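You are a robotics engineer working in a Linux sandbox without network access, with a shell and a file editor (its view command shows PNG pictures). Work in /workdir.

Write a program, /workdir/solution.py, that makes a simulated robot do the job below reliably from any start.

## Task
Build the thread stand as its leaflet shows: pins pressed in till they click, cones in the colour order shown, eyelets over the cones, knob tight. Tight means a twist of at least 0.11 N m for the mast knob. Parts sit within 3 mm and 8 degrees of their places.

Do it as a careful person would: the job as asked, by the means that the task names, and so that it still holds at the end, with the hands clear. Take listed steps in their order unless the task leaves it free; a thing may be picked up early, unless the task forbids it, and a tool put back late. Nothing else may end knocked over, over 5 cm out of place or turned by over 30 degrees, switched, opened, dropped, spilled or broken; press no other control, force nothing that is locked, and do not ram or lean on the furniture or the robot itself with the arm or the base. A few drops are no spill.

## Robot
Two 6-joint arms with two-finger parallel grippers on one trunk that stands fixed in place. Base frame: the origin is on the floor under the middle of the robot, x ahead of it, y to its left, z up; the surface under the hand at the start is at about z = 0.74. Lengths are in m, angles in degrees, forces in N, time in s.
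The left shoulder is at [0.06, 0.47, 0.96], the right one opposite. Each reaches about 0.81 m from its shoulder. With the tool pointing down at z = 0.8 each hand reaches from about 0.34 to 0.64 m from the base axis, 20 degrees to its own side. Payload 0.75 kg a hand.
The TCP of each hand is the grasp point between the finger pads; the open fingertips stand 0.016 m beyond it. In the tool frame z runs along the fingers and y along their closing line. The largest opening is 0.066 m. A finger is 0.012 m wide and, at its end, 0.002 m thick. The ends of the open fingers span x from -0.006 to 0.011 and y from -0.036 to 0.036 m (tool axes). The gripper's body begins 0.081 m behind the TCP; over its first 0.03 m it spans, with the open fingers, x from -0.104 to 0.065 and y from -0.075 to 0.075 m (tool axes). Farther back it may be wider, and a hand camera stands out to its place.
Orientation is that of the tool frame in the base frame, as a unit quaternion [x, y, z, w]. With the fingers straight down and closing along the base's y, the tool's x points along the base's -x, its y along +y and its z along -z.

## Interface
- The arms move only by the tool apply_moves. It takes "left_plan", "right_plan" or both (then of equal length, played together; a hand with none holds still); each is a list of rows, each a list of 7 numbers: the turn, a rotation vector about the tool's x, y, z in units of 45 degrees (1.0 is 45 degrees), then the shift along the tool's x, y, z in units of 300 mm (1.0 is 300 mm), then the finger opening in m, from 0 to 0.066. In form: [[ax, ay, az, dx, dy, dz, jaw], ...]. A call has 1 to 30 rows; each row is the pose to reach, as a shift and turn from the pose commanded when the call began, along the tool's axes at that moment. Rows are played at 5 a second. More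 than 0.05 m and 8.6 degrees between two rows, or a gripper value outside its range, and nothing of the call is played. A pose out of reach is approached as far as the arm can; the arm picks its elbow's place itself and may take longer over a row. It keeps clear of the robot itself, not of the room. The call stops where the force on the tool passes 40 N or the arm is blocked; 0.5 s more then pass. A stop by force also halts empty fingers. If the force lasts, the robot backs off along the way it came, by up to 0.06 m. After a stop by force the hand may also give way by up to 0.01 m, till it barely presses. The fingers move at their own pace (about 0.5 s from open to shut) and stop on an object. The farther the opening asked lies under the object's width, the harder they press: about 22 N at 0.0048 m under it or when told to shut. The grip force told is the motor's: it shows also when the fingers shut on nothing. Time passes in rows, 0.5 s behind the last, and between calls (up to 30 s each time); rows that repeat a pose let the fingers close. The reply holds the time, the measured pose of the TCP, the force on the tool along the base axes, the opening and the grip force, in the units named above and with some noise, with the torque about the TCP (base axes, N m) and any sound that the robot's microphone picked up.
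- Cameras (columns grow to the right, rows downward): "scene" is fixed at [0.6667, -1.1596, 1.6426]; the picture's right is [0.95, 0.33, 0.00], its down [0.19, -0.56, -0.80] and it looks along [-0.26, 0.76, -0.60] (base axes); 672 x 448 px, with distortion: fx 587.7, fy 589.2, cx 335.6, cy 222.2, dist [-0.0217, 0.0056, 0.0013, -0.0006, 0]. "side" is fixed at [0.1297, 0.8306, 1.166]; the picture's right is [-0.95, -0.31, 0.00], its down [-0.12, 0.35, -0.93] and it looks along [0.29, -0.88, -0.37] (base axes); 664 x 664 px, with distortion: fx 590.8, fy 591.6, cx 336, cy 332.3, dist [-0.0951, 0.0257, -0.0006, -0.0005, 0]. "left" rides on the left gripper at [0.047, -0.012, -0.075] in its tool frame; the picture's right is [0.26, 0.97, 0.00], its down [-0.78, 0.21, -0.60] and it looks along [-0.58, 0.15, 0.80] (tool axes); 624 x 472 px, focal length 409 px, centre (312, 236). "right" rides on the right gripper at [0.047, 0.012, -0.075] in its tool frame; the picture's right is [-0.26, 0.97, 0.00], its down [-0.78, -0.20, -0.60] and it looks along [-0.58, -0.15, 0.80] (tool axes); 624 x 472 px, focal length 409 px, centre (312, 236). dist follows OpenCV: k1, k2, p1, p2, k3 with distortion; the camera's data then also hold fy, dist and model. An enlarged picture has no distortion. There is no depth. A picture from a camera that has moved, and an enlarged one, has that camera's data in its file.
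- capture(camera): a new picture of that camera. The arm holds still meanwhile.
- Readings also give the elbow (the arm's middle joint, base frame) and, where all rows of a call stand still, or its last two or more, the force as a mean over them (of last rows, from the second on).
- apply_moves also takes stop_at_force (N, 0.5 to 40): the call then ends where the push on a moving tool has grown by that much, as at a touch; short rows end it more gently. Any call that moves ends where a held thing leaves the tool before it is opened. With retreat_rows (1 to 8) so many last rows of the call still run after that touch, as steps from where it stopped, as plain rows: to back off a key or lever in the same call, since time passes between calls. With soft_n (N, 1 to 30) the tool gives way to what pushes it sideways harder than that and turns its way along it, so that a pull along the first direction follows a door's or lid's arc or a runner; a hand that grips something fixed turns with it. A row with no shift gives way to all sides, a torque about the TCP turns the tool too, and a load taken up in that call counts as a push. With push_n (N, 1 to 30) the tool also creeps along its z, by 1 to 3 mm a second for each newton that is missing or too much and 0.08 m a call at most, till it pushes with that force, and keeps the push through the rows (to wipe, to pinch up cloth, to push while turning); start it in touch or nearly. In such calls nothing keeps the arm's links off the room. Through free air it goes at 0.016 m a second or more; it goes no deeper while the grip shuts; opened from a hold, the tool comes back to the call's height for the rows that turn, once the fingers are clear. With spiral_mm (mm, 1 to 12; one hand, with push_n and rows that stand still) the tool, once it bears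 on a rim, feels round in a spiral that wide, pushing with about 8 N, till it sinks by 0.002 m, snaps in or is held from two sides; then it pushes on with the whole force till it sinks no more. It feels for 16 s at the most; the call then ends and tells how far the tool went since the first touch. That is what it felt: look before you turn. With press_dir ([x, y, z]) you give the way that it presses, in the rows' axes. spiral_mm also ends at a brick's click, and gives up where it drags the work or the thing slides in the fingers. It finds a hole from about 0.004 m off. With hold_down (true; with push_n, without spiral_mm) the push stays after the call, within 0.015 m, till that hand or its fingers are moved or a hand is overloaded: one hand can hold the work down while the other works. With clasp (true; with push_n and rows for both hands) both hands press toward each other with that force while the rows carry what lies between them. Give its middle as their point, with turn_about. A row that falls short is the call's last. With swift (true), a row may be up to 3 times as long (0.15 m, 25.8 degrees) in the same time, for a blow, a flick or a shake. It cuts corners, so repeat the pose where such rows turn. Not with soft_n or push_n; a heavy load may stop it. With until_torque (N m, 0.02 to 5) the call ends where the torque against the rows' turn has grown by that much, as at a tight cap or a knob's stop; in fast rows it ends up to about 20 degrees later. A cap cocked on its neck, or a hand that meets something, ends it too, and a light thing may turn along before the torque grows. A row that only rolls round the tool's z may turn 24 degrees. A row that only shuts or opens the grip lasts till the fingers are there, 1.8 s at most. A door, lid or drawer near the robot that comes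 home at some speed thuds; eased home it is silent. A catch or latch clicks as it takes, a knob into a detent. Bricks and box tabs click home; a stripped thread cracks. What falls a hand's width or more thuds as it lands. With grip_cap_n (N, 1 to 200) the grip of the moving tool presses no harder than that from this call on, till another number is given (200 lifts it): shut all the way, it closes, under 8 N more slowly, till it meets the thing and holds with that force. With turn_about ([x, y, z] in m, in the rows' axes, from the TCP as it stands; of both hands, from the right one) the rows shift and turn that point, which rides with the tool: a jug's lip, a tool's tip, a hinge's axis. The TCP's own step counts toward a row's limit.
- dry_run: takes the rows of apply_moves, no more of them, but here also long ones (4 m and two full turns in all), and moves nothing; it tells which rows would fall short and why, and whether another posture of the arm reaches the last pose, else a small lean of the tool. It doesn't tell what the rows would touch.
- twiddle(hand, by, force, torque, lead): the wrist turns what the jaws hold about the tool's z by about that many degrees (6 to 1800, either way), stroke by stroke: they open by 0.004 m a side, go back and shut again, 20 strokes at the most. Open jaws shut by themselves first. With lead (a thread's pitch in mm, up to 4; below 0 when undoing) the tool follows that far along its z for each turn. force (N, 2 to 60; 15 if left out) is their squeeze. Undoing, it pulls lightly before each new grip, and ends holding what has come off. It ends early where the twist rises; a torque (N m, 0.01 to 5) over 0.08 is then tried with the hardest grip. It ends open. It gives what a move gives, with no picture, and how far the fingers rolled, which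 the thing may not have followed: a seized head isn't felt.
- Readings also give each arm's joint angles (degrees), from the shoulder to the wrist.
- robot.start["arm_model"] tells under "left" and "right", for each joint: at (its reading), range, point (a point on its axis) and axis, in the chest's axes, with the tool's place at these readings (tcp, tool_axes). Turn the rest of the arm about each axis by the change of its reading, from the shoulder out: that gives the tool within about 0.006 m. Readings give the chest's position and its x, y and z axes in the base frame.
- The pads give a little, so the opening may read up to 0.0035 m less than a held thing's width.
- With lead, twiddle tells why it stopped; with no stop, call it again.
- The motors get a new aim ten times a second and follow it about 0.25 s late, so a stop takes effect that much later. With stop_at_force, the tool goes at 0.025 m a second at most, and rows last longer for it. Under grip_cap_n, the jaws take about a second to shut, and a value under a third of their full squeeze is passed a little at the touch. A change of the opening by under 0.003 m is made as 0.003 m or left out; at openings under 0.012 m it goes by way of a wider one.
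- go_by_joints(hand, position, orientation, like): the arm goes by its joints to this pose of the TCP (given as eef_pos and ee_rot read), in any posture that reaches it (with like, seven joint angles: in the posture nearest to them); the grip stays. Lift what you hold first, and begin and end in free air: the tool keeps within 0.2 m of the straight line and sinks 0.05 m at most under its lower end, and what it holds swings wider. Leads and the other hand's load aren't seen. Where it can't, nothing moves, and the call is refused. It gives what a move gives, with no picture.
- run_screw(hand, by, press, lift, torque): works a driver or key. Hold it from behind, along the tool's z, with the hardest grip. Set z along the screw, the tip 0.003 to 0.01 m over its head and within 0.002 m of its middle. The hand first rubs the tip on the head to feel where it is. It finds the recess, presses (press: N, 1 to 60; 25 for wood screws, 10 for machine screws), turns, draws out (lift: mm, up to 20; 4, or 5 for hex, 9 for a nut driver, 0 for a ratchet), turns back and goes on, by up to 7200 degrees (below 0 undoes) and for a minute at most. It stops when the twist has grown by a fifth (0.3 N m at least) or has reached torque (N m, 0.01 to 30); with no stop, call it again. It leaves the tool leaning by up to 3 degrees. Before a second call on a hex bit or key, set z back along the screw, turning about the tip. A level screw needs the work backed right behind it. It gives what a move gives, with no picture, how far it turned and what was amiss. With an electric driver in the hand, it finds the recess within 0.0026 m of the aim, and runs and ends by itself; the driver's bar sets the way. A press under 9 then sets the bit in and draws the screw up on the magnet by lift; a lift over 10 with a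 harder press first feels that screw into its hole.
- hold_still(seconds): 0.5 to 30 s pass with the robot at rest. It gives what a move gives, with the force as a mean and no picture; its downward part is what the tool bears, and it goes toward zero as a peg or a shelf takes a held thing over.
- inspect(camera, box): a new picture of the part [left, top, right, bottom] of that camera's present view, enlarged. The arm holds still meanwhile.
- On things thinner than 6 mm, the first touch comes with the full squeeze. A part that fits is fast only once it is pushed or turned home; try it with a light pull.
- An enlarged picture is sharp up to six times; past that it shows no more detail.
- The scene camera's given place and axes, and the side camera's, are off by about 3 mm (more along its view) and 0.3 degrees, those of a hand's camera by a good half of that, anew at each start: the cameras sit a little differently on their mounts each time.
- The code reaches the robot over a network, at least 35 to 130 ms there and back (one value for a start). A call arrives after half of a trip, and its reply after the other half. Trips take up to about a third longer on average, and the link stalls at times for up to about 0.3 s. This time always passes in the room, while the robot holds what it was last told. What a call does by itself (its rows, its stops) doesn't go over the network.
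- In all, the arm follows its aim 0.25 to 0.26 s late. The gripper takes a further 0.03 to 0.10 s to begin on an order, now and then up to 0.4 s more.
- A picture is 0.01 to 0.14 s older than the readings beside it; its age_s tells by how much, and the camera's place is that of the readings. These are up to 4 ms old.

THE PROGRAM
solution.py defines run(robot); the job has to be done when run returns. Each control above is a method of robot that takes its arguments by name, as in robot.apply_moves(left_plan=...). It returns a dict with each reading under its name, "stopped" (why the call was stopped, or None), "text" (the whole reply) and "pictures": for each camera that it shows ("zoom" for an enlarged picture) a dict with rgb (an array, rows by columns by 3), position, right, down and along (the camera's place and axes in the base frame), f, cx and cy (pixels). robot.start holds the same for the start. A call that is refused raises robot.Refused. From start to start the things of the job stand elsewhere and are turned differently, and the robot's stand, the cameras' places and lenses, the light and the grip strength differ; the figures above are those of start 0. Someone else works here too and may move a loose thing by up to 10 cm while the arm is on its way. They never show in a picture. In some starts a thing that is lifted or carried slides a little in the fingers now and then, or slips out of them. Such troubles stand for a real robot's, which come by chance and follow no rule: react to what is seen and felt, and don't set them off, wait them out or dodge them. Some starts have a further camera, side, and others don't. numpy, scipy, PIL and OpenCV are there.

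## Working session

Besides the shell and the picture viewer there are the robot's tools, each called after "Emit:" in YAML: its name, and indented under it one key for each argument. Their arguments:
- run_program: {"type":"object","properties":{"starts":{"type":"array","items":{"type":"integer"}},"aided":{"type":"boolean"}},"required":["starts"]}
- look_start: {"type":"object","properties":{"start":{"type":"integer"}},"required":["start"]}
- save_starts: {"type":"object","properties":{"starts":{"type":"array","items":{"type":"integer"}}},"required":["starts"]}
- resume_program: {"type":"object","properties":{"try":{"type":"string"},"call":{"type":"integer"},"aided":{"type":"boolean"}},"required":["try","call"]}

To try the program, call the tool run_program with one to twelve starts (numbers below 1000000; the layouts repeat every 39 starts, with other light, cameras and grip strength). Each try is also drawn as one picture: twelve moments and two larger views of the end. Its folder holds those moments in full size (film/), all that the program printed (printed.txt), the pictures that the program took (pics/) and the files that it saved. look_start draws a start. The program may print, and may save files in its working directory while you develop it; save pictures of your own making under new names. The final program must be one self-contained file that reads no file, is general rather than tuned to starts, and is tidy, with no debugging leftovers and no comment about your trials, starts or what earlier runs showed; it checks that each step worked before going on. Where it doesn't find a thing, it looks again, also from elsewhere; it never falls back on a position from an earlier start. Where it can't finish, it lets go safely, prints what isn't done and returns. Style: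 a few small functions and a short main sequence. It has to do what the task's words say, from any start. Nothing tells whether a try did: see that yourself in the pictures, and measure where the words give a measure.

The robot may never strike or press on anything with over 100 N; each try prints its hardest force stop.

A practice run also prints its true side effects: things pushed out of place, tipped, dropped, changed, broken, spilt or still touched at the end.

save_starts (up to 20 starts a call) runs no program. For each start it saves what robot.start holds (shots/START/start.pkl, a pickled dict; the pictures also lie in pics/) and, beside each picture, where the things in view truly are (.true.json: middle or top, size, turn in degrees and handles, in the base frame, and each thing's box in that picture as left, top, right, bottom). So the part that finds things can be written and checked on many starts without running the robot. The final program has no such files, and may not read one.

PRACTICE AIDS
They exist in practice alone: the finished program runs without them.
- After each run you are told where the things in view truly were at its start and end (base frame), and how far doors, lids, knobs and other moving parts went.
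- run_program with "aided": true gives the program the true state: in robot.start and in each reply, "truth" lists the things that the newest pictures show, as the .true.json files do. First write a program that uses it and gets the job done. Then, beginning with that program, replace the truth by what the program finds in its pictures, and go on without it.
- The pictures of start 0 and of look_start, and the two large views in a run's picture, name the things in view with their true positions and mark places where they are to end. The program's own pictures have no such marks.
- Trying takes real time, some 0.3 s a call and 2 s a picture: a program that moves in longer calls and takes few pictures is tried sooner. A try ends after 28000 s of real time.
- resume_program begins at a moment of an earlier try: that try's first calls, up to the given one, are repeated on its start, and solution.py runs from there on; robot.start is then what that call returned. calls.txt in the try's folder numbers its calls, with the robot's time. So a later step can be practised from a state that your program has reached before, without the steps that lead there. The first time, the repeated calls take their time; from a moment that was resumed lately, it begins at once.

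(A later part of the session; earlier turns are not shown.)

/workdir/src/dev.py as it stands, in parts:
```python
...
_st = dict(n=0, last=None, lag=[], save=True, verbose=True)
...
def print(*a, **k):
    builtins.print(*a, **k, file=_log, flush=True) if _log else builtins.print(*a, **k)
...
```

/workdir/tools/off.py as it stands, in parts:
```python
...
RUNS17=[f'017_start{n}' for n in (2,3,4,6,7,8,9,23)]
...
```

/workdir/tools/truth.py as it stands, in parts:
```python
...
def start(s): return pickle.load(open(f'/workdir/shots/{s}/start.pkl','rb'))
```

```bash
cd /workdir && cat src/d_arm.py src/e_plan.py
```

```text
# -------------------------------------------------------------------- arms

STIFFNESS = np.array([43, 380, 380, 76, 100, 10.4])
FRICTION = np.array([.26, .2, .48, .14, .13, .35]) * DEG
DRIFT = np.full(6, .04 * DEG)


def fill(low, high, radius):
    """Balls (x, y, z, radius) that fill a box given in mm."""
    rows = [np.linspace(a + radius, b - radius, int(np.ceil((b - a - 2 * radius) / (1.5 * radius))) + 1)
            for a, b in zip(low, high)]
    return np.array([[*p, radius] for p in product(*rows)]) * MM


FINGER_BALLS = np.r_[np.array([[3.7 - .08 * d + x * (3 + .15 * d), 1.3 + .29 * d, 16 - d, 1.6 + .2 * d] for x in (-1, 0, 1)
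                               for d in (1.5, 5, 10, 16, 24, 34, 46, 58)]) * MM, fill((-26, 2, -74), (24, 48, -48), 13)]
HAND_BALLS = np.r_[fill((-30, -77, -96), (30, 77, -68), 14), fill((-38, -36, -235), (34, 36, -90), 36),
                   fill((-116, -27, -131), (-36, 27, -85), 16), fill((40, -24, -92), (66, 24, -68), 11)]


class Arm:
    """One arm. Its joint angles are the true ones as far as they are known, unless called readings."""

    def __init__(self, cell, side):
        robot, belief = cell.robot, cell.belief
        self.cell, self.robot, self.belief, self.side = cell, robot, belief, side
        self.shoulder, self.read_root = SHOULDERS[side], shift(SHOULDERS[side])
        self.signs = np.array([1, 1, 1, 1, 1, 1] if side == 'right' else [-1, 1, 1, -1, 1, -1])
        self.offset_slots, self.drift_slots = belief.add(np.full(6, 1.5 * DEG)), belief.add(DRIFT)
        self.flex_slots = belief.add(np.array([0, .05, .15, .2, .3, .2]) * DEG)
        self.mount_slots = belief.add(np.repeat([2 * MM, .2 * DEG], 3))
        self.root_slots = belief.add([0, 3 * MM, 4 * MM, .25 * DEG, .25 * DEG, 0])
        self.jaw, self.table_tone = OPEN, np.zeros(3)
        self.take(robot.start)
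        self.read_mount = inv(self.read_pose) @ camera_pose(robot.start['pictures'][side])
        self.aim, self.doubt = self.reading - self.sag(self.reading), np.full(6, 30.)

    def take(self, reply):
        self.reply, self.gap = reply, reply[self.side + '_finger_gap']
        self.read_pose = shift(reply[self.side + '_eef_pos'])
        self.read_pose[:3, :3] = Rotation.from_quat(reply[self.side + '_ee_rot']).as_matrix()
        q = np.delete(reply[self.side + '_joint angles'], 2) * DEG * self.signs
        poses = chain(self.read_root, q)
        self.reading = q + np.linalg.pinv(levers(poses, poses[-1][:3, 3])) @ (self.read_pose - poses[-1])[:3, 3]
        self.force = np.array(reply.get(self.side + '_mean force', reply[self.side + '_contact_force']))

    @property
    def held(self):
        return next((thing for thing in self.cell.parts if thing.parent is self), None)

    def ancestry(self):
        return np.arange(self.offset_slots[0], self.root_slots[-1] + 1)

    def error(self, q, x=None):
        x = self.belief.x if x is None else x
        return x[self.offset_slots] + x[self.drift_slots] + x[self.flex_slots] * weight_torques(q)

    def joints(self, x=None, reading=None):
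        reading = self.reading if reading is None else reading
        return reading + self.error(reading, x)

    def root(self, x=None):
        return self.read_root @ twist((self.belief.x if x is None else x)[self.root_slots])

    def mount(self, x=None):
        return self.read_mount @ twist((self.belief.x if x is None else x)[self.mount_slots])

    def pose(self, x=None, reading=None):
        return chain(self.root(x), self.joints(x, reading))[-1]

    def sag(self, q):
        return weight_torques(q) / STIFFNESS

    def friction(self, q):
        return FRICTION + np.abs(self.sag(q)) * [0, .43, 0, 0, 0, 0]

    def send(self, aims, **options):
        """Plays the motors' aims as rows; tells whether nothing stopped them."""
        for first in range(0, len(aims), 30):
            part = aims[first:first + 30]
            steps = untwist(inv(chain(self.read_root, self.aim)[-1]) @ chain(self.read_root, part)[-1])
            rows = np.c_[steps[:, 3:] / (45 * DEG), steps[:, :3] / .3, np.full(len(part), self.jaw)]
            before, self.aim = self.reading, part[-1].copy()
            self.take(self.robot.apply_moves(**{self.side + '_plan': rows.tolist()}, **options))
            self.belief.fade(self.drift_slots, DRIFT, np.exp(-norm(self.reading - before) / .4))
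            self.doubt += .15 + 8 * norm(self.reading - before)
            if self.reply['stopped'] or 'push_n' in options:
                self.aim, self.doubt = self.reading.copy(), np.full(6, 30.)
            if self.reply['stopped']:
                return False
        return True

    def follow(self, *legs, push=0 * Z, free=True, **options):
        """Moves along legs of (joint angles, pace), making up for sag and friction, pushing with a force."""
        aims, start = [self.aim], self.reading
        for path, pace in legs:
            wanted = np.vstack([start, path - self.error(path - self.error(path))])
            wanted = in_rows(wanted, pace)
            ways = np.tanh(np.diff(wanted, axis=0) / (.015 * DEG))
            aims += [*(wanted[1:] - self.sag(wanted[1:]) + ways * self.friction(wanted[1:]))]
            aims, start = aims + aims[-1:] * (pace > .1), wanted[-1]
        poses = chain(self.read_root, start)
        aims = np.array(aims) + np.outer(np.arange(len(aims)) > 0, push @ levers(poses, poses[-1][:3, 3]) / STIFFNESS)
        arrived = self.send(in_rows(aims, 1.15, thin=False)[1:], **options)
        LAG(self, wanted, ways, arrived and free)  # dev
        if arrived and free:
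            self.learn(ways[-1], pace < .1)
        return arrived

    def learn(self, ways, slow):
        """Corrects where the motors are thought to aim by where the joints came to rest."""
        lag, friction = self.reading - self.sag(self.reading) - self.aim, self.friction(self.reading)
        dragged = (np.abs(ways) > .9) & slow
        surprise = np.where(dragged, lag + ways * friction, lag - np.clip(lag, -1.3 * friction, 1.3 * friction))
        gain = self.doubt / (self.doubt + 1)
        self.aim, self.doubt = self.aim + gain * surprise, np.where(dragged, gain, self.doubt)

    def line(self, goal, start=None):
        """Joint angles along the straight way to a tool pose."""
        start = self.pose() if start is None else start
        step = untwist(inv(start) @ goal)
        count = int(max(norm(step[:3]) / .01, norm(step[3:]) / (3 * DEG))) + 1
        return solve(self.root(), np.array([start @ twist(step * (k + 1) / count) for k in range(count)]))

    def slide(self, goal, pace=.6, **options):
        return self.follow((self.line(goal), pace), **options)

    def settle(self, goal, within=MM, at=0 * Z, tries=4, legs=()):
        """Eases down to a pose, all joints on the move, until a point of the tool is near enough to its place."""
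        q, above = solve(self.root(), np.array([goal, shift(5 * MM * Z) @ goal]))
        run_up = above - np.where(q - above > -.02 * DEG, .35, -.35) * DEG
        for _ in range(tries):
            self.follow(*legs, (run_up, .6), (np.linspace(run_up, q, 2)[1:], .075))
            miss, legs = carry(goal - self.pose(), at[None])[0], ()
            SHOW(self, 'settle', goal)  # dev
            if norm(miss * [1, 1, .5]) < within:
                return True
        return False

    def grip(self, opening, **options):
        self.jaw = float(np.clip(opening, 0, OPEN))
        self.send(np.array([self.aim]), **options)

    def snap(self, box=None):
        if box is None:
            return View(self, self.robot.capture(camera=self.side)['pictures'][self.side])
        return View(self, self.robot.inspect(camera=self.side, box=[float(v) for v in box])['pictures']['zoom'])


def in_rows(path, pace, thin=True):
    """Spreads a path of joint angles into steps that one row may take."""
    tools = chain(np.eye(4), path)[-1]
    steps = untwist(inv(tools[:-1]) @ tools[1:])
    sizes = np.maximum.reduce([norm(steps[:, :3], axis=1) / .04, norm(steps[:, 3:], axis=1) / (7 * DEG),
                               np.abs(np.diff(path, axis=0)).max(1) / (7 * DEG)]) / pace + 1e-9
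    marks = np.r_[0, np.cumsum(sizes if thin else np.ceil(sizes))]
    at = np.linspace(0, marks[-1], int(np.ceil(marks[-1])) + 1)
    return np.stack([np.interp(at, marks, column) for column in path.T], -1)


# ---------------------------------------------------------------- planning

FOREARM_BALLS = np.array([[0, 0, z, .04] for z in np.arange(0, .31, .05)])
ROOM = .025


def balls_of(thing):
    """Balls that fill a held thing, in the tool's frame."""
    balls = np.concatenate([fill((c - h) / MM, (c + h) / MM, np.clip(h.min() / MM, 4, 14)) for c, h in
                            ((row[:3], np.maximum(row[3:6] + row[6] * (X + Y), 4 * MM)) for row in thing.shape.bulk)])
    balls = balls[thing.shape.distance(balls[:, :3]) < -.25 * balls[:, 3]]
    return np.c_[carry(thing.local(), balls[:, :3]), balls[:, 3]]


def body(arm, q, opening, loaded=True):
    """Centres and radii of balls that fill the forearm and hand, with what it holds."""
    fingers = [(FINGER_BALLS + [0, opening / 2, 0, 0]) * [1, side, 1, 1] for side in (-1, 1)]
    hand = np.concatenate([HAND_BALLS, *fingers] + ([balls_of(arm.held)] if arm.held and loaded else []))
    poses = chain(arm.root(), q)
    return (np.concatenate([carry(poses[-1], hand[:, :3]), carry(poses[2], FOREARM_BALLS[:, :3])], -2),
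            np.r_[hand[:, 3], FOREARM_BALLS[:, 3]])


def gaps(arm, q, opening, skip=(), loaded=True):
    """How far each ball of the arm stays from all that is known, up to a limit, and the balls' radii."""
    centres, sizes = body(arm, q, opening, loaded)
    radii = np.broadcast_to(sizes, centres.shape[:-1])
    gap = np.minimum(centres[..., 2] - TABLE - radii, 2 * ROOM)
    for thing in arm.cell.things:
        if thing.parent is not arm and thing not in skip:
            pose = thing.pose()
            near = ((centres - pose[:3, 3]) ** 2).sum(-1) < (thing.shape.span + radii + 2 * ROOM) ** 2
            gap[near] = np.minimum(gap[near], thing.shape.distance(carry(inv(pose), centres[near])) - radii[near])
    others, widths = body(arm.other, arm.other.joints(), arm.other.gap, loaded=False)
    near = (np.abs(centres - (others.max(0) + others.min(0)) / 2) < np.ptp(others, axis=0) / 2 + .12).all(-1)
    gap[near] = np.minimum(gap[near], (cdist(centres[near], others) - widths).min(1) - radii[near])
    return gap, sizes


def clearance(arm, q, skip=()):
    return gaps(arm, q, arm.gap, skip)[0].min(-1)


def travel(a, b):
    return norm((a - b) * [.55, .55, .4, .2, .25, .15], axis=-1)


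def route(arm, goal, skip=()):
    """Joint angles to pass on the way to a goal, so that nothing is touched."""
    ends = np.array([arm.joints(), goal])
    end_room = clearance(arm, ends, skip=skip)
    blend = np.clip(arm.cell.random.uniform(-.5, 1.5, (160, 1)), 0, 1)
    offsets = arm.cell.random.uniform((-.2, -.1, 0), (.03, .1, .3), (160, 3)) * arm.cell.random.uniform(.15, 1, (160, 1))
    spots = solve(arm.root(), shift(offsets) @ chain(arm.root(), ends[0] + blend * (goal - ends[0]))[-1])
    spots = spots[reachable(spots)]
    nodes = np.r_[ends, spots[clearance(arm, spots, skip=skip) > ROOM]]
    costs, proven = travel(nodes[:, None], nodes) + .05, set()
    for _ in range(150):
        before = dijkstra(costs, indices=0, return_predecessors=True)[1]
        if before[1] < 0:
            break
        path = [1]
        while path[0]:
            path.insert(0, before[path[0]])
        for a, b in zip(path, path[1:]):
            if (a, b) not in proven:
                q = np.linspace(nodes[a], nodes[b], int(costs[a, b] / .012))
                needed = np.minimum((end_room - 3 * MM + .12 * travel(q[:, None], ends)).min(1), ROOM)
                if (clearance(arm, q, skip=skip) < needed).any():
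                    costs[a, b] = costs[b, a] = 0
                    break
                proven.add((a, b))
        else:
            return [(np.linspace(nodes[a], nodes[b], 12)[1:], 1.) for a, b in zip(path, path[1:])]
    raise Trouble(f'no free way for the {arm.side} arm')


def go(arm, tool, skip=()):
    if not arm.follow(*route(arm, solve(arm.root(), tool), skip)):
        raise Trouble(f'the {arm.side} arm was stopped on its way')
```

```bash
cd /workdir && cat src/f_cell.py src/g_grasp.py src/dev.py
```

```text
# -------------------------------------------------------------------- cell

class Cell:
    """The two arms and all that is known of the things before them."""

    def __init__(self, robot):
        self.robot, self.belief, self.things, self.random = robot, Belief(), [], np.random.default_rng(0)
        self.arms = left, right = Arm(self, 'left'), Arm(self, 'right')
        left.other, right.other = right, left
        self.base, self.rack = Thing(self, 'base', BASE), Thing(self, 'rack', RACK)
        self.leaflet, self.mast = Thing(self, 'leaflet', LEAFLET), Thing(self, 'mast', MAST)
        self.pins, self.pads, self.holders = ([Thing(self, name, shape) for _ in HOLES] for name, shape in
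                                              [('pin', PIN), ('felt pad', PAD), ('cone holder', HOLDER)])
        self.cones = [Thing(self, f'{colour} cone', shape) for colour, shape in CONES.items()]
        self.bobbin, self.bar = Thing(self, 'bobbin', BOBBIN), Thing(self, 'guide bar', BAR)
        self.knob = Thing(self, 'knob', KNOB)
        self.parts, self.rest = list(self.things), Thing(self, 'the rest', UNSEEN)
        self.rest.suppose(shift(TABLE * Z), 0)

    def vacant(self, points, but=None):
        """How far these points of the table lie from all things that are known."""
        points = points * (X + Y) + (TABLE + 5 * MM) * Z
        return np.min([thing.shape.distance(carry(inv(thing.pose()), points))
                       for thing in self.parts if thing is not but], 0)


def adopt(thing, views, poses, sigmas, least=.5, parent=None):
    """Takes for a thing the pose that the pictures bear out best; tells whether any is good enough."""
    belief, outcomes = thing.belief, [(.15, thing.origin, thing.parent, thing.belief.x, thing.belief.cov)]
    for pose in poses:
        belief.x, belief.cov = outcomes[0][3].copy(), outcomes[0][4].copy()
        thing.suppose(pose, sigmas, parent)
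        counts = np.array([len(view.edges(thing, inv(view.camera()) @ pose)[0]) for view in views])
        order = np.argsort(-counts * thing.cell.random.uniform(.6, 1, len(views)))[:(counts > .4 * counts.max()).sum()]
        shares = np.array([measure(views[k], thing, least) for k in order])
        outcomes.append(((np.maximum(shares, .25) - least).sum(), thing.origin, parent, belief.x, belief.cov))
    best = max(outcomes, key=lambda outcome: outcome[0])
    ADOPT(thing, outcomes)  # dev
    _, thing.origin, thing.parent, belief.x, belief.cov = best
    return best is not outcomes[0]


def seek(things, views, middle, reach):
    """Finds like things that stand on the table within reach of a point; gives those that were not found."""
    cell, shape, missing = things[0].cell, things[0].shape, []
    poses, slack = sightings(cell, views, shape, np.eye(4), middle, reach), 4 + 70 * shape.span * (not shape.round)
    for thing in things:
        poses = [pose for pose in poses if cell.vacant(pose[None, :3, 3], thing) > 5 * MM]
        tried = poses[:4] + [pose @ spin(2, np.pi) for pose in poses[:2] if not shape.round]
        if not adopt(thing, views, tried, (slack, slack, .2, .05, .05, 5 * (not shape.round))):
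            missing.append(thing)
    return missing


# ------------------------------------------------------------------ survey

OUTLOOKS = [(.44, 60, -15, -50), (.5, 30, 5, 50), (.37, 60, -15, 25), (.3, 50, -15, 25), (.44, 30, -5, -50),
            (.22, 40, -15, -25), (.44, -20, -15, 50), (.3, -10, -5, 25), (.22, 0, -15, 0)]


def outlook(arm, reach, azimuth, tilt, turn):
    inward = -np.sign(arm.shoulder[1]) * DEG
    return pointing((shift(arm.shoulder) @ spin(2, azimuth * inward) @ [reach, 0, .11, 1])[:3],
                    (azimuth + turn) * inward, tilt * DEG)


def park(arm):
    go(arm, outlook(arm, *OUTLOOKS[-1]))


def look_round(arm, variety):
    """Pictures from high over an arm's half of the table."""
    views = []
    for spot in OUTLOOKS:
        with suppress(Trouble):
            go(arm, outlook(arm, *(spot + variety * arm.cell.random.uniform(-1, 1, 4) * [.03, 8, 5, 25])))
            views.append(arm.snap())
    return views


def find_base(cell, views):
    poses = sightings(cell, views, BASE, np.eye(4), np.array([.47, 0, 0]), (.2, .25))[:5]
    poses = [pose if pose[0, 0] > 0 else pose @ shift(.036 * X) @ spin(2, np.pi) for pose in poses]
    return adopt(cell.base, views, poses, (25, 25, .2, .02, .02, 4), .6)


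def find_leaflet(cell, views):
    poses = [cell.base.pose() @ shift([x, y, .005]) @ spin(1, 30 * DEG) for x in (.12, .16) for y in (-.09, -.03, .03, .09)]
    return adopt(cell.leaflet, views, poses, (15, 20, 1, .1, .3, 4))


def find_rods(cell, views):
    """Finds the mast at one end of the rack, and so the pins beside it."""
    ends = [cell.rack.pose() @ spin(2, turn) for turn in (0, np.pi)]
    if not adopt(cell.mast, views, [end @ shift([0, -.1, .004]) for end in ends], (1, 1, .3, .5, .5, 1.5), .35, cell.rack):
        return False
    end = min(ends, key=lambda end: (inv(end) @ cell.mast.pose())[1, 3])
    for k, pin in enumerate(cell.pins):
        pin.suppose(end @ shift([0, .1 - .05 * k, .004]), (.7, .7, .3, .7, .7, 0), cell.rack)
    return True


def recognise(cell, views):
    """Looks in the pictures for all that is not yet known; gives the names of what is still missing."""
    if not (cell.base.known or find_base(cell, views)):
        return ['base']
    if not cell.leaflet.known:
        find_leaflet(cell, views)
    for kind in [cell.holders, [cell.bar], [cell.rack], *([cone] for cone in cell.cones), cell.pads, [cell.knob], [cell.bobbin]]:
        if unknown := [thing for thing in kind if not thing.known]:
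            seek(unknown, views, cell.base.point((30, 0, 0)), (.3, .6))
    if cell.rack.known and not cell.mast.known:
        find_rods(cell, views)
    return [thing.name for thing in cell.things if not thing.known]


def survey(cell):
    park(cell.arms[1])
    views = []
    for variety in (0, 1, 1):
        for arm in cell.arms:
            views += look_round(arm, variety)
            if not variety:
                calibrate(arm, [view for view in views if view.arm is arm])
        if not (missing := recognise(cell, views)):
            cell.rest.shape = SURROUNDINGS
            cell.rest.suppose(cell.base.pose(), 0)
            return views
        print('missing', missing)  # dev
    raise Trouble('not found: ' + ', '.join(missing))


# ------------------------------------------------------------------ grasps

def grips(heights, tilts, anchor, azimuths=(0,), offsets=(0,)):
    """Tool poses in a part's frame that bring a point of the fingers to its axis."""
    return np.array([pointing(np.array([0, offset, height]) * MM, azimuth * DEG, tilt * DEG) @ shift(-anchor)
                     for height, tilt, azimuth, offset in product(heights, tilts, azimuths, offsets)])


def handling(width, likeness, *poses):
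    """A part's width in mm, the turn in degrees that leaves it the same, and its grips."""
    return SimpleNamespace(width=width * MM, turns=spin(2, np.arange(0, 360, likeness) * DEG), grips=np.concatenate(poses))


LOW_TILTS = (12, 24, 33, 41, 48)
HANDLING = {PIN: handling(8, 12, grips([52], (28, 37, 46, 55), FINGER_PAD), grips([64], (62, 70), FINGERTIP)),
            PAD: handling(58, 12, grips([4.4], LOW_TILTS, FINGERTIP)),
            HOLDER: handling(39, 12, grips([22], LOW_TILTS, FINGER_PAD)),
            BOBBIN: handling(21, 12, grips([4.4], LOW_TILTS, FINGERTIP)),
            MAST: handling(12, 90, grips([140], (28, 37, 46, 55), FINGER_PAD), grips([110], (62, 70), FINGERTIP)),
            BAR: handling(18, 360, grips([4.6], LOW_TILTS, FINGERTIP, (90, -90), (-24, 0, 24))),
            KNOB: handling(24, 12, grips([6.5], LOW_TILTS, FINGERTIP)),
            **dict.fromkeys(CONES.values(), handling(45, 12, grips([86], (*LOW_TILTS, 56), FINGER_PAD)))}


class Seat:
    """A place for a part on a parent thing, in mm; it mates over a depth and is let go at a height."""

    def __init__(self, parent, at, depth=0, turned=np.eye(4), final=True):
        self.parent, self.local, self.depth, self.final = parent, shift(np.array(at) * MM) @ turned, depth * MM, final

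    def pose(self, height=0.):
        return shift(height * Z) @ self.parent.pose() @ self.local


def opening(thing, spare):
    return min(HANDLING[thing.shape].width + spare, OPEN)


def rate(arm, thing, pose, lift, holds=None, skip=()):
    """What it costs to hold a thing at a pose, by grip and turn; infinite where the arm can't come, lift and leave."""
    ways = HANDLING[thing.shape]
    tools = pose @ ways.turns @ (ways.grips if holds is None else holds)[:, None]
    stops = np.stack([shift(k * lift * Z) @ tools for k in (0, .5, 1)] + [tools @ shift(-k * Z) for k in (.025, .05)], 2)
    q = solve(arm.root(), stops)
    margins = np.minimum(q - LOWEST, HIGHEST - q).min(2)
    costs = np.exp(-np.maximum(margins, 0) / (8 * DEG)).sum(-1) + .25 * q[:, :, 0, 3] ** 2 + .3 * tools[..., 2, 2]
    fine = (margins > 1.5 * DEG).all(-1) & (np.ptp(q, axis=2).max(-1) < 45 * DEG) & (tools[..., 2, 2] < -.2)
    if fine.any():
        gap, radii = gaps(arm, q[fine], opening(thing, .016), skip, loaded=False)
        costs[fine] += .03 * (np.maximum(1 - gap / np.minimum(3 * radii, .018), 0) ** 2).sum((1, 2))
        fine[fine] = (gap > np.minimum(.3 * radii - .5 * MM, 3.5 * MM)).all((1, 2))
    return np.where(fine, costs + .3, np.inf)


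def rate_seat(arm, thing, seat, holds=None):
    return rate(arm, thing, seat.pose(), seat.depth + .02, holds, skip=[thing])


def relays(thing):
    """Places where one hand may leave a thing for the next."""
    cell = thing.cell
    if thing.shape is PIN:
        seats = [Seat(cell.base, at - 13 * Z, 13, final=False) for at in HOLES]
        return [seat for seat in seats if min(norm(pin.point() - seat.pose()[:3, 3]) for pin in cell.pins) > .02]
    turns = [spin(2, k * np.pi / 4) for k in range(8)]
    rests = {MAST: [turn @ shift([-.11, 0, .006]) @ spin(1, np.pi / 2) for turn in turns], BAR: turns}
    seats = [Seat(cell.base, (x, y, 0), 0, rest, final=False) for rest in rests.get(thing.shape, turns[:1])
             for x in (-100, -140, -180) for y in range(-200, 201, 40)]
    outlines = carry(np.array([seat.pose() for seat in seats]), thing.shape.edges[::7, 0])
    on_table = carry(inv(cell.base.pose()), outlines)[..., 0].min(1) > -.225
    room = np.minimum(cell.vacant(outlines, thing).min(1), .04) * on_table
    merit = room - .05 * np.abs(outlines[..., 1].mean(1)) + cell.random.uniform(0, .004, len(seats))
    return [seats[k] for k in np.argsort(-merit)[:10] if room[k] > .015]


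def plan(thing, goal):
    """The cost, arm and grip with which to take a thing, and the seat to bring it to: the goal or a relay."""
    cell, holder = thing.cell, thing.parent if isinstance(thing.parent, Arm) else None
    holds = inv(thing.local())[None] if holder else None
    first = {holder: np.zeros(1)} if holder else {arm: rate(arm, thing, thing.pose(), .045).min(1) for arm in cell.arms}
    options = [(*cheapest(first[arm] + rate_seat(arm, thing, goal, holds).min(1)), arm, goal) for arm in first]
    if min(option[0] for option in options) > 4:
        last = {arm: rate_seat(arm, thing, goal).min(1) for arm in cell.arms}
        for seat in relays(thing):
            middle = {arm: rate_seat(arm, thing, seat).min(1) for arm in cell.arms}
            onward = min(min((middle[arm] + last[arm]).min() for arm in cell.arms), 50) + 3
            for arm in first:
                there = rate_seat(arm, thing, seat, holds).min(1) if holder else middle[arm]
                options.append((*cheapest(first[arm] + there + onward), arm, seat))
    cost, grip, arm, seat = min(options, key=lambda option: option[0])
    if np.isinf(cost):
        raise Trouble(f'no way to bring the {thing.name} to its place')
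    return cost, arm, grip, seat


def cheapest(costs):
    return costs.min(), costs.argmin()
# development hooks (never part of the final file)
import pickle, os, time
np.set_printoptions(precision=3, suppress=True, linewidth=170)
_st = dict(n=0, last=None, lag=[], save=True, verbose=True)
def TRACE(view, uv, met, w): _st['last'] = (view, uv, met, w)
def NOTE(thing, share, change, after, least):
    last, _st['last'] = _st['last'], None
    if last is None or change is None:
        if _st['verbose']: print('   fit', thing.name, 'not in view')
        return
    view, uv, met, w = last; _st['n'] += 1
    if _st['verbose']: print(f"   fit {_st['n']} {view.arm.side[0]} {thing.name} share {share:.2f} n {len(uv)} w {norm(w):.1f} d {(change[:3]/MM).round(1)} {(change[3:]/DEG).round(1)} sd {(np.sqrt(np.diag(after))/np.repeat([MM,DEG],3)).round(2)}", '' if share >= least else 'FAIL')
    if _st['save']:
        im = view.rgb[..., ::-1].copy()
        for p, m in zip(uv, met): cv2.circle(im, (int(p[0]*16), int(p[1]*16)), 14, (0, 255, 0) if m > .5 else (0, 0, 255), -1, cv2.LINE_AA, 4)
        cv2.putText(im, f"{_st['n']} {thing.name} {share:.2f}", (4, 465), 0, .7, (0, 255, 255), 2)
        os.makedirs('fits', exist_ok=True); cv2.imwrite(f"fits/{_st['n']:03d}.jpg", im)
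def LAG(arm, wanted, ways, ok): pass
def SHOW(arm, tag='', goal=None):
    r = arm.reply; T = arm.pose()
    print(f"{r['time_s']:.1f} {arm.side[0]} {tag} p {(T[:3,3]/MM).round(1)}", '' if goal is None else f"err {((T-goal)[:3,3]/MM).round(1)} {(untwist(T@inv(goal))[3:]/DEG).round(1)}", 'F', arm.force, 'M', r[arm.side+'_moment'], 'gap', arm.gap, r[arm.side+'_finger_force'], r['stopped'] or '', {k: v for k, v in r.items() if not k.startswith(('left', 'right', 'chest')) and k not in ('text', 'pictures', 'truth', 'time_s', 'stopped')} or '')
def TRUTH(reply, name): return [t for t in reply.get('truth', []) if name in t['name']]
def FIXED(robot, cam, P, half):
    pic = robot.start['pictures'][cam] if cam in robot.start.get('pictures', {}) else robot.capture(camera=cam)['pictures'][cam]
    Q = carry(inv(camera_pose(pic)), np.array([P], float))[0]; u, v = Q[:2]/Q[2]*pic['f']+[pic['cx'], pic['cy']]
    H, W = pic['rgb'].shape[:2]; k = half*pic['f']/Q[2]
    return robot.inspect(camera=cam, box=[float(x) for x in (max(0, u-k*W/H), max(0, v-k), min(W, u+k*W/H), min(H, v+k))])
import builtins
_log = open('log.txt', 'w') if 'runs' in os.getcwd() else None
def print(*a, **k):
    builtins.print(*a, **k, file=_log, flush=True) if _log else builtins.print(*a, **k)
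def SIGHT(kept):
    if _st['verbose']: print('   sightings', [np.round(k, 3).tolist() for k in kept[:7]])
def ADOPT(thing, outcomes):
    if _st.get('adopt', True): print('   adopt', thing.name, [(round(float(o[0]), 2), ((o[1][:2, 3] + o[3][thing.slots][:2]) / MM).round().astype(int).tolist()) for o in outcomes[1:]])
```

```bash
cd /workdir && cat tools/feas.py exp/common.py exp/e8.py build.py; cat tools/off.py tools/truth.py; ls runs shots tools exp; cat shots/4/pics/000_scene.true.json | head -50
```

```text
exec(open('/workdir/tools/off.py').read())
import json
_st['verbose']=False
def true_cell(n):
    c=Cell(Fake(n)); T=true_things(n); by=lambda s:[t for t in T if t['name']==s]
    bx,by_=PLATE[n]; c.base.suppose(shift([bx,by_,TABLE]),0); c.rest.shape=SURROUNDINGS; c.rest.suppose(c.base.pose(),0)
    c.leaflet.suppose(c.base.pose()@shift([.15,-.02,.005])@spin(1,30*DEG),0)
    at=lambda t:shift([*t['centre'][:2],TABLE])
    for g,s in((c.pads,'felt pad'),(c.holders,'cone holder'),(c.cones,'overlock cone'),([c.bobbin],'wound bobbin')):
        for k,t in zip(g,by(s)): k.suppose(at(t),0)
    t=by('guide bar')[0]; c.bar.suppose(at(t)@spin(2,(t[YAW]+90)*DEG)@shift(.0289*X),0)
    t=by('mast')[0]; c.rack.suppose(at(t)@spin(2,(t[YAW]+90)*DEG)@shift(.1*Y),0); c.mast.suppose(c.rack.pose()@shift([0,-.1,.004]),0,c.rack)
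    for k,p in enumerate(c.pins): p.suppose(c.rack.pose()@shift([0,.1-.05*k,.004]),0,c.rack)
    r=np.random.default_rng(n)
    while True:
        p=c.base.point((r.uniform(-190,-70) if r.random()<.7 else r.uniform(105,120),r.uniform(-260,260),0))
        if c.vacant(p[None])>.03: break
    c.knob.suppose(shift(p),0)
    for a in c.arms: a.reading=solve(a.root(),outlook(a,*OUTLOOKS[-1]))
    return c
if __name__=='__main__':
    print(true_things(1)[0])
class Counting:
    def __init__(s,robot,n=0): s._r=robot; _st['calls']=n
    def __getattr__(s,k):
        v=getattr(s._r,k)
        if not callable(v) or k=='Refused': return v
        def f(**kw): _st['calls']+=1; return v(**kw)
        return f
class _P(pickle.Pickler):
    def persistent_id(s,o):
        if isinstance(o,type) and o.__name__ in('Cell','Arm','Thing','Belief','View','Shape','Seat'): return ('class',o.__name__)
        if o is s.robot: return ('robot',)
        if isinstance(o,Shape):
            for k,v in list(globals().items())+list(CONES.items()):
                if v is o: return ('shape',k)
class _U(pickle.Unpickler):
    def persistent_load(s,p): return s.robot if p[0]=='robot' else CONES[p[1]] if p[1] in CONES else globals()[p[1]]
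def save_state(c,name):
    with open(name+'.state','wb') as f: p=_P(f); p.robot=c.robot; p.dump((c,_st.get('calls')))
    print('STATE',name,'call',_st.get('calls'))
def load_state(robot,path,take=True):
    u=_U(open('/workdir/runs/'+path+'.state','rb')); u.robot=robot=Counting(robot); c,_st['calls']=u.load()
    if take:
        for a in c.arms: a.take(robot.start)
    return c
def gaze0(arm, P, dist, az, tilt, px=(0,-.3)):
    T = pointing(0*Z, az*DEG, tilt*DEG); C = T@arm.mount()
    return shift(np.array(P)-carry(C, unit(np.array([[*px,1.]]))*dist)[0])@T
def radial(arm,P): return heading(np.array(P)-arm.shoulder)/DEG
def zoom0(arm, P, half):
    Q = carry(inv(arm.pose()@arm.mount()), np.array([P]))[0]; u,v = Q[:2]/Q[2]*408.7+[312,236]; k=min(max(half*408.7/Q[2],40),235)
    u=np.clip(u,k*1.32,624-k*1.32); v=np.clip(v,k,472-k)
    return arm.snap([max(0,u-k*1.32),max(0,v-k),min(624,u+k*1.32),min(472,v+k)])
def run(robot):
    robot=Counting(robot); c=Cell(robot); _st.update(save=False,verbose=False); t0=time.time()
    try: survey(c)
    except Trouble as e: print('TROUBLE',e)
    print('cpu',time.process_time(),time.time()-t0)
    save_state(c,'survey')
import sys, glob
final = sys.argv[1] == 'final'
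text = ''.join(open(f).read() for f in sorted(glob.glob('/workdir/src/?_*.py')))
if final:
    text = ''.join(l for l in text.splitlines(True) if not l.rstrip().endswith('# dev'))
else:
    text += '\n\n' + open('/workdir/src/dev.py').read()
    for f in sys.argv[1:]:
        if f != 'dev': text += '\n\n' + open(f).read()
open('/workdir/solution.py', 'w').write(text)
compile(text, 'solution.py', 'exec'); print(len(text.splitlines()), 'lines')
exec(open('/workdir/tools/lib.py').read())
from truth import things as true_things
def offline(run):
    n=int(run.split('start')[-1]); c=Cell(Fake(n)); side={a.side:a for a in c.arms}; c.views=[]
    for f in sorted(glob.glob(f'/workdir/runs/{run}/pics/*.png')):
        h=f.split('_')[-1][:-4]
        if h in side and '/000_' not in f: c.views.append(View(side[h],load_pic(f)))
    for v in c.views: v.other_hand=(np.zeros((1,3)),np.zeros(1))
    c.more=c.views[18:]; c.views=c.views[:18]
    for a in c.arms: calibrate(a,[v for v in c.views if v.arm is a])
    [v.mask_fingers() for v in c.more]
    c.truth=true_things(n); return c
RUNS=[f'016_start{n}' for n in (0,1,3,5,11,12,20,22,23,37)]
zone=lambda p:(p[:,0]>.15)&(p[:,0]<.82)&(abs(p[:,1])<.66)
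def paint_of(views,t):
    pts=probes(t.shape,np.eye(4),np.random.default_rng(0)); out=[]
    for v in views:
        uv=v.pixels(carry(inv(v.camera())@t.pose(),pts)); ok=v.sample(v.clear,uv)>0
        if ok[:24].sum()>12 and ok[24:45].sum()>12:
            f=v.tones(uv); out.append(np.median(f[:24][ok[:24]],0)-np.median(f[24:45][ok[24:45]],0))
    return np.array(out)
def restore(run):
    c=offline(run); o,c.belief.x,c.belief.cov=pickle.load(open(f'/tmp/{run}.c','rb'))
    for t,(p,k) in zip(c.things,o): t.origin,t.parent=p,(None if k is None else c.things[k])
    c.rest.shape=SURROUNDINGS; c.rest.suppose(c.base.pose(),0)
    return c
def overlay(v,things):
    im=v.rgb[...,::-1].copy()
    for t in things:
        for p in v.edges(t,inv(v.camera())@t.pose())[1]: cv2.circle(im,(int(p[0]*16),int(p[1]*16)),10,(0,255,255),-1,cv2.LINE_AA,4)
    return im
def errors(c):
    A,B,N=[],[],[]
    for t in c.truth:
        if t['name'] in('mast','spool pin'): continue
        p=min(((k.point((-28.9,0,0)) if k is c.bar else k.point())[:2] for k in c.things if t['name'].split()[-1]==k.name.split()[-1]),key=lambda p:norm(p-t['centre'][:2])); A.append(p); B.append(t['centre'][:2]); N.append(t['name'].split()[-1][:3])
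    A,B=np.array(A)@[1,1j],np.array(B)@[1,1j]; ok=abs(A-B)<.05; a,b=A-A[ok].mean(),B-B[ok].mean(); r=(b*a.conj())[ok].sum(); r/=abs(r)
    return ' '.join(f'{n}{e:.1f}' for n,e in zip(N,abs(a*r-b)/MM))+f' | turn {np.angle(r)/DEG:.2f}'
RUNS17=[f'017_start{n}' for n in (2,3,4,6,7,8,9,23)]
def store(c,run): pickle.dump(([(t.origin,t.parent and c.things.index(t.parent)) for t in c.things],c.belief.x,c.belief.cov),open(f'/tmp/{run}.c','wb'))
import json, glob, pickle
def things(s):
    out={}
    for f in sorted(glob.glob(f'/workdir/shots/{s}/pics/*.true.json')):
        for t in json.load(open(f))['things']:
            out[(t['name'],tuple(t['centre']))]=t
    return list(out.values())
def start(s): return pickle.load(open(f'/workdir/shots/{s}/start.pkl','rb'))
exp:
common.py
e1.py
e2.py
e3.py
e4.py
e5.py
e6.py
e7.py
e8.py
e9.py

runs:
003_start4
004_start4
005_start4
006_start4
007_start4
008_start4
009_start4
010_start4
011_start1
011_start2
011_start3
011_start5
012_start2
012_start3
013_start4
014_start4
015_start4
016_start0
016_start1
016_start11
016_start12
016_start20
016_start22
016_start23
016_start3
016_start37
016_start5
017_start2
017_start23
017_start3
017_start4
017_start6
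017_start7
017_start8
017_start9
018_start4

shots:
0
1
10
11
12
13
14
15
16
17
18
19
2
20
21
22
23
24
25
26
27
28
29
3
30
31
32
33
34
35
36
37
38
39
4
5
6
7
8
9

tools:
__pycache__
an1.py
an10.py
an11.py
an12.py
an13.py
an14.py
an15.py
an16.py
an17.py
an18.py
an19.py
an2.py
an20.py
an21.py
an22.py
an23.py
an24.py
an25.py
an26.py
an27.py
an28.py
an29.py
an3.py
an30.py
an31.py
an32.py
an33.py
an4.py
an5.py
an6.py
an7.py
an8.py
an9.py
cam.py
dev.py
feas.py
kin.py
lib.py
mock.py
mont.py
off.py
plot.py
plot2.py
shapefit.py
truth.py
vis.py
{"time_s": 0.0, "things": [{"name": "felt pad", "centre": [0.394, -0.128, 0.744], "size": [0.058, 0.055, 0.008], "yaw": -2.0, "tilt": 0, "foot_top_z": [0.74, 0.748], "box": [418, 210, 439, 224]}, {"name": "cone holder", "centre": [0.357, -0.364, 0.759], "size": [0.042, 0.04, 0.037], "yaw": 176.0, "tilt": 0, "foot_top_z": [0.74, 0.777], "box": [462, 174, 477, 190]}, {"name": "overlock cone", "centre": [0.57, 0.494, 0.795], "size": [0.057, 0.057, 0.11], "yaw": 160.0, "tilt": 0, "foot_top_z": [0.74, 0.85], "box": [207, 293, 238, 346]}, {"name": "felt pad", "centre": [0.486, -0.156, 0.744], "size": [0.058, 0.055, 0.008], "yaw": -103.0, "tilt": 0, "foot_top_z": [0.74, 0.748], "box": [394, 197, 414, 209]}, {"name": "cone holder", "centre": [0.499, -0.321, 0.759], "size": [0.042, 0.04, 0.037], "yaw": -17.0, "tilt": 0, "foot_top_z": [0.74, 0.777], "box": [416, 168, 429, 183]}, {"name": "overlock cone", "centre": [0.479, 0.507, 0.795], "size": [0.057, 0.057, 0.11], "yaw": 115.0, "tilt": 0, "foot_top_z": [0.74, 0.85], "box": [238, 317, 269, 373]}, {"name": "felt pad", "centre": [0.341, 0.017, 0.744], "size": [0.058, 0.055, 0.008], "yaw": 157.0, "tilt": 0, "foot_top_z": [0.74, 0.748], "box": [414, 242, 438, 258]}, {"name": "cone holder", "centre": [0.448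, -0.397, 0.759], "size": [0.042, 0.04, 0.037], "yaw": -106.0, "tilt": 0, "foot_top_z": [0.74, 0.777], "box": [439, 163, 452, 178]}, {"name": "overlock cone", "centre": [0.584, 0.396, 0.795], "size": [0.057, 0.057, 0.11], "yaw": -32.0, "tilt": 0, "foot_top_z": [0.74, 0.85], "box": [238, 262, 266, 312]}, {"name": "felt pad", "centre": [0.343, -0.264, 0.744], "size": [0.058, 0.055, 0.008], "yaw": -21.0, "tilt": 0, "foot_top_z": [0.74, 0.748], "box": [452, 195, 472, 207]}, {"name": "cone holder", "centre": [0.318, -0.132, 0.759], "size": [0.042, 0.04, 0.037], "yaw": 64.0, "tilt": 0, "foot_top_z": [0.74, 0.777], "box": [447, 212, 463, 230]}, {"name": "overlock cone", "centre": [0.488, 0.326, 0.795], "size": [0.057, 0.057, 0.11], "yaw": 96.0, "tilt": 0, "foot_top_z": [0.74, 0.85], "box": [295, 261, 321, 311]}, {"name": "mast", "centre": [0.584, -0.34, 0.856], "size": [0.012, 0.012, 0.224], "yaw": -90.0, "tilt": 0, "foot_top_z": [0.744, 0.968], "box": [400, 105, 410, 163]}, {"name": "guide bar", "centre": [0.357, 0.411, 0.746], "size": [0.28, 0.076, 0.012], "yaw": -81.0, "tilt": 0, "foot_top_z": [0.74, 0.752], "box": [282, 298, 378, 424]}, {"name": "wound bobbin", "centre": [0.371, 0.159, 0.745], "size": [0.021, 0.021, 0.009], "yaw": 111.0, "tilt": 0, "foot_top_z": [0.74, 0.749], "box": [385, 273, 394, 282]}, {"name": "spool pin", "centre": [0.585, -0.14, 0.795], "size": [0.008, 0.008, 0.103], "yaw": -90.0, "tilt": 0, "foot_top_z": [0.744, 0.847], "box": [372, 165, 376, 188]}]}
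```

View /workdir/start0/pics/000_scene.png

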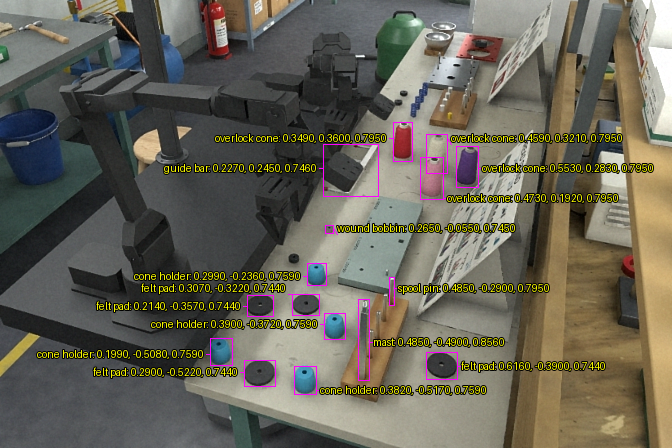

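```bash
cd /workdir && cat tools/lib.py && cat > tools/plates.py <<'E'
import pickle, numpy as np, cv2, json
out={}
for n in range(39):
    p=pickle.load(open(f'/workdir/shots/{n}/start.pkl','rb'))['pictures']['scene']
    R=np.array([p[k] for k in('right','down','along')]); o=np.array(p['position']); L=np.log(cv2.GaussianBlur(p['rgb'].astype(np.float32),(0,0),.8)+6)
    g=(L[...,1]+L[...,2])/2-L[...,0]
    def at(P):
        Q=(P-o)@R.T; uv=Q[...,:2]/Q[...,2:]*p['f']+[p['cx'],p['cy']]
        return g[np.clip(uv[...,1].astype(int),0,447),np.clip(uv[...,0].astype(int),0,671)]
    xs=np.linspace(-.035,.07,8); ys=np.linspace(-.16,.16,20)
    ins=np.array([[x,y,0] for x in xs[[0,-1]] for y in ys]+[[x,y,0] for x in xs for y in ys[[0,-1]] for _ in range(3)])
    outs=np.array([[x,y,0] for x in (-.06,.085) for y in ys]+[[x,y,0] for x in xs for y in (-.21,.185) for _ in range(3)])
    c=[(x,y,.762) for x in (.342,.392,.442,.492,.542) for y in (-.114,-.064,-.015,.035,.085,.135)]
    s=[np.median(at(ins+k))*.5+at(ins+k).mean()-at(outs+k).mean() for k in c]; o_=np.argsort(s)[::-1]
    out[n]=c[o_[0]][:2]; print(n,c[o_[0]][:2],round(s[o_[0]],3),c[o_[1]][:2],round(s[o_[1]],3))
json.dump(out,open('/workdir/tools/plates.json','w'))
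E
python tools/plates.py
```

```text
import glob,sys,pickle
for f in sorted(glob.glob('/workdir/src/?_*.py'))+['/workdir/src/dev.py']: exec(compile(open(f).read(),f,'exec'))
sys.path.insert(0,'/workdir/tools'); from mont import mont
import json
def load_pic(f):
    d=json.load(open(f[:-4]+'.json')); d['rgb']=cv2.imread(f)[...,::-1].copy(); return d
class Fake:
    def __init__(s,n): s.start=pickle.load(open(f'/workdir/shots/{n}/start.pkl','rb'))
_st['save']=False
0 (0.392, -0.064) 0.17 (0.442, -0.064) 0.132
1 (0.492, 0.035) 0.185 (0.542, 0.035) 0.135
2 (0.442, -0.064) 0.138 (0.442, -0.114) 0.096
3 (0.492, -0.015) 0.263 (0.492, 0.035) 0.207
4 (0.492, 0.085) 0.135 (0.542, 0.085) 0.103
5 (0.492, 0.085) 0.174 (0.492, -0.015) 0.118
6 (0.442, 0.135) 0.101 (0.442, -0.064) 0.088
7 (0.392, 0.035) 0.071 (0.392, -0.015) 0.066
8 (0.492, -0.015) 0.183 (0.542, -0.015) 0.127
9 (0.492, -0.015) 0.062 (0.492, -0.064) 0.062
10 (0.492, -0.015) 0.179 (0.542, -0.015) 0.136
11 (0.492, -0.015) 0.135 (0.542, 0.035) 0.104
12 (0.492, 0.035) 0.114 (0.542, 0.035) 0.096
13 (0.492, -0.015) 0.139 (0.542, -0.015) 0.134
14 (0.442, 0.135) 0.188 (0.492, 0.135) 0.118
15 (0.442, 0.085) 0.158 (0.442, 0.035) 0.144
16 (0.342, 0.035) 0.092 (0.442, 0.035) 0.068
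17 (0.442, 0.085) 0.17 (0.492, 0.085) 0.137
18 (0.492, -0.015) 0.151 (0.492, -0.064) 0.137
19 (0.442, 0.035) 0.161 (0.492, 0.035) 0.089
20 (0.492, -0.015) 0.086 (0.492, -0.064) 0.074
21 (0.442, 0.035) 0.13 (0.492, 0.035) 0.125
22 (0.492, -0.015) 0.139 (0.542, -0.015) 0.103
23 (0.492, 0.085) 0.135 (0.492, 0.135) 0.057
24 (0.442, -0.015) 0.182 (0.492, -0.015) 0.105
25 (0.442, 0.035) 0.14 (0.492, 0.035) 0.13
26 (0.442, 0.085) 0.124 (0.392, -0.114) 0.118
27 (0.492, -0.015) 0.033 (0.492, 0.135) 0.019
28 (0.542, 0.035) 0.098 (0.542, 0.085) 0.092
29 (0.492, 0.035) 0.076 (0.342, 0.035) 0.067
30 (0.442, 0.035) 0.161 (0.492, 0.035) 0.115
31 (0.442, 0.035) 0.171 (0.492, 0.035) 0.146
32 (0.492, -0.015) 0.156 (0.492, -0.064) 0.084
33 (0.492, 0.035) 0.21 (0.542, 0.035) 0.153
34 (0.442, 0.135) 0.14 (0.492, 0.135) 0.138
35 (0.492, 0.085) 0.079 (0.542, 0.035) 0.075
36 (0.442, 0.035) 0.146 (0.492, 0.035) 0.075
37 (0.492, 0.085) 0.063 (0.542, -0.015) 0.038
38 (0.542, 0.085) 0.163 (0.542, 0.135) 0.092
```

```bash
cd /workdir && ls /tmp/*.c; cat > tools/feas.py <<'E'
exec(open('/workdir/tools/off.py').read())
import json
_st['verbose']=False
PLATE={0:(.392,-.064),1:(.492,.035),11:(.492,.035),12:(.492,.035),3:(.492,-.015),5:(.492,-.015),20:(.492,-.015),22:(.492,-.015),4:(.492,.085),23:(.492,.085),37:(.492,.085)}
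for run in RUNS17:
    o,x,_=pickle.load(open(f'/tmp/{run}.c','rb')); print(run,o[0][0][:2,3], o[1][0][:2,3], o[-2][0][:2,3])
for n in range(39):
    T=true_things(n); by=lambda s:[t for t in T if t['name']==s]
    print(n,PLATE.get(n),[ (t['centre'][:2],t['yaw']) for t in by('mast')+by('guide bar')], len(T))
E
python tools/feas.py
```

```text
/tmp/016_start0.c
/tmp/016_start1.c
/tmp/016_start11.c
/tmp/016_start12.c
/tmp/016_start20.c
/tmp/016_start22.c
/tmp/016_start23.c
/tmp/016_start3.c
/tmp/016_start37.c
/tmp/016_start5.c
/tmp/017_start2.c
/tmp/017_start23.c
/tmp/017_start3.c
/tmp/017_start4.c
/tmp/017_start6.c
/tmp/017_start7.c
/tmp/017_start8.c
/tmp/017_start9.c
017_start2 [ 0.472 -0.062] [ 0.523 -0.492] [ 0.341 -0.22 ]
017_start3 [ 0.495 -0.019] [ 0.549 -0.327] [0.358 0.034]
017_start4 [0.507 0.13 ] [ 0.589 -0.242] [0.369 0.116]
017_start6 [0.436 0.125] [ 0.537 -0.324] [ 0.355 -0.016]
017_start7 [0.4   0.037] [ 0.469 -0.323] [0.316 0.043]
017_start8 [0.497 0.016] [ 0.574 -0.283] [ 0.295 -0.307]
017_start9 [0.495 0.058] [ 0.578 -0.362] [ 0.349 -0.215]
017_start23 [0.475 0.071] [ 0.549 -0.242] [0.348 0.161]
0 (0.392, -0.064) [([0.485, -0.49], -90.0), ([0.227, 0.245], -91.0)] 16
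1 (0.492, 0.035) [([0.573, -0.378], -85.0), ([0.345, 0.308], -101.0)] 16
2 None [([0.52, -0.528], -94.0), ([0.358, 0.339], 90.0)] 16
3 (0.492, -0.015) [([0.551, -0.43], -88.0), ([0.342, 0.377], -86.0)] 16
4 (0.492, 0.085) [([0.584, -0.34], -90.0), ([0.357, 0.411], -81.0)] 16
5 (0.492, -0.015) [([0.585, -0.44], -90.0), ([0.369, 0.223], 90.0)] 16
6 None [([0.535, -0.39], -90.0), ([0.35, 0.378], -71.0)] 16
7 None [([0.478, -0.421], -82.0), ([0.268, 0.234], -83.0)] 16
8 None [([0.568, -0.427], -94.0), ([0.333, 0.242], 96.0)] 16
9 None [([0.574, -0.437], -92.0), ([0.383, 0.254], -90.0)] 16
10 None [([0.585, -0.44], -90.0), ([0.337, 0.253], -99.0)] 16
11 (0.492, 0.035) [([0.577, -0.373], -90.0), ([0.343, 0.343], -88.0)] 16
12 (0.492, 0.035) [([0.589, -0.407], -87.0), ([0.368, 0.33], -95.0)] 16
13 None [([0.585, -0.44], -90.0), ([0.331, 0.293], -94.0)] 16
14 None [([0.535, -0.29], -90.0), ([0.304, 0.328], -94.0)] 16
15 None [([0.533, -0.387], -87.0), ([0.404, 0.482], -162.0)] 16
16 None [([0.535, -0.49], -90.0), ([0.295, 0.192], -81.0)] 16
17 None [([0.535, -0.34], -90.0), ([0.285, 0.284], -82.0)] 16
18 None [([0.585, -0.44], -90.0), ([0.359, 0.176], -89.0)] 16
19 None [([0.535, -0.39], -90.0), ([0.321, 0.431], -68.0)] 16
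20 (0.492, -0.015) [([0.586, -0.467], -85.0), ([0.334, 0.28], -95.0)] 16
21 None [([0.536, -0.378], -88.0), ([0.28, 0.303], -93.0)] 16
22 (0.492, -0.015) [([0.586, -0.434], -90.0), ([0.356, 0.247], -91.0)] 16
23 (0.492, 0.085) [([0.545, -0.378], -91.0), ([0.356, 0.349], 89.0)] 16
24 None [([0.525, -0.445], -91.0), ([0.319, 0.222], -98.0)] 16
25 None [([0.522, -0.392], -90.0), ([0.296, 0.336], -89.0)] 16
26 None [([0.535, -0.34], -90.0), ([0.343, 0.425], 85.0)] 16
27 None [([0.645, -0.474], -74.0), ([0.332, 0.286], -87.0)] 16
28 None [([0.632, -0.379], -91.0), ([0.401, 0.379], -90.0)] 16
29 None [([0.6, -0.418], -91.0), ([0.421, 0.419], -66.0)] 16
30 None [([0.535, -0.39], -90.0), ([0.323, 0.325], 92.0)] 16
31 None [([0.531, -0.38], -93.0), ([0.288, 0.263], -84.0)] 16
32 None [([0.599, -0.481], -89.0), ([0.345, 0.266], 93.0)] 16
33 None [([0.585, -0.39], -90.0), ([0.379, 0.32], -85.0)] 16
34 None [([0.54, -0.316], -89.0), ([0.326, 0.457], -93.0)] 16
35 None [([0.571, -0.354], -93.0), ([0.351, 0.335], -88.0)] 16
36 None [([0.537, -0.4], -89.0), ([0.28, 0.292], -88.0)] 16
37 (0.492, 0.085) [([0.585, -0.34], -90.0), ([0.34, 0.4], -88.0)] 16
38 None [([0.579, -0.324], -93.0), ([0.376, 0.355], -89.0)] 16
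```

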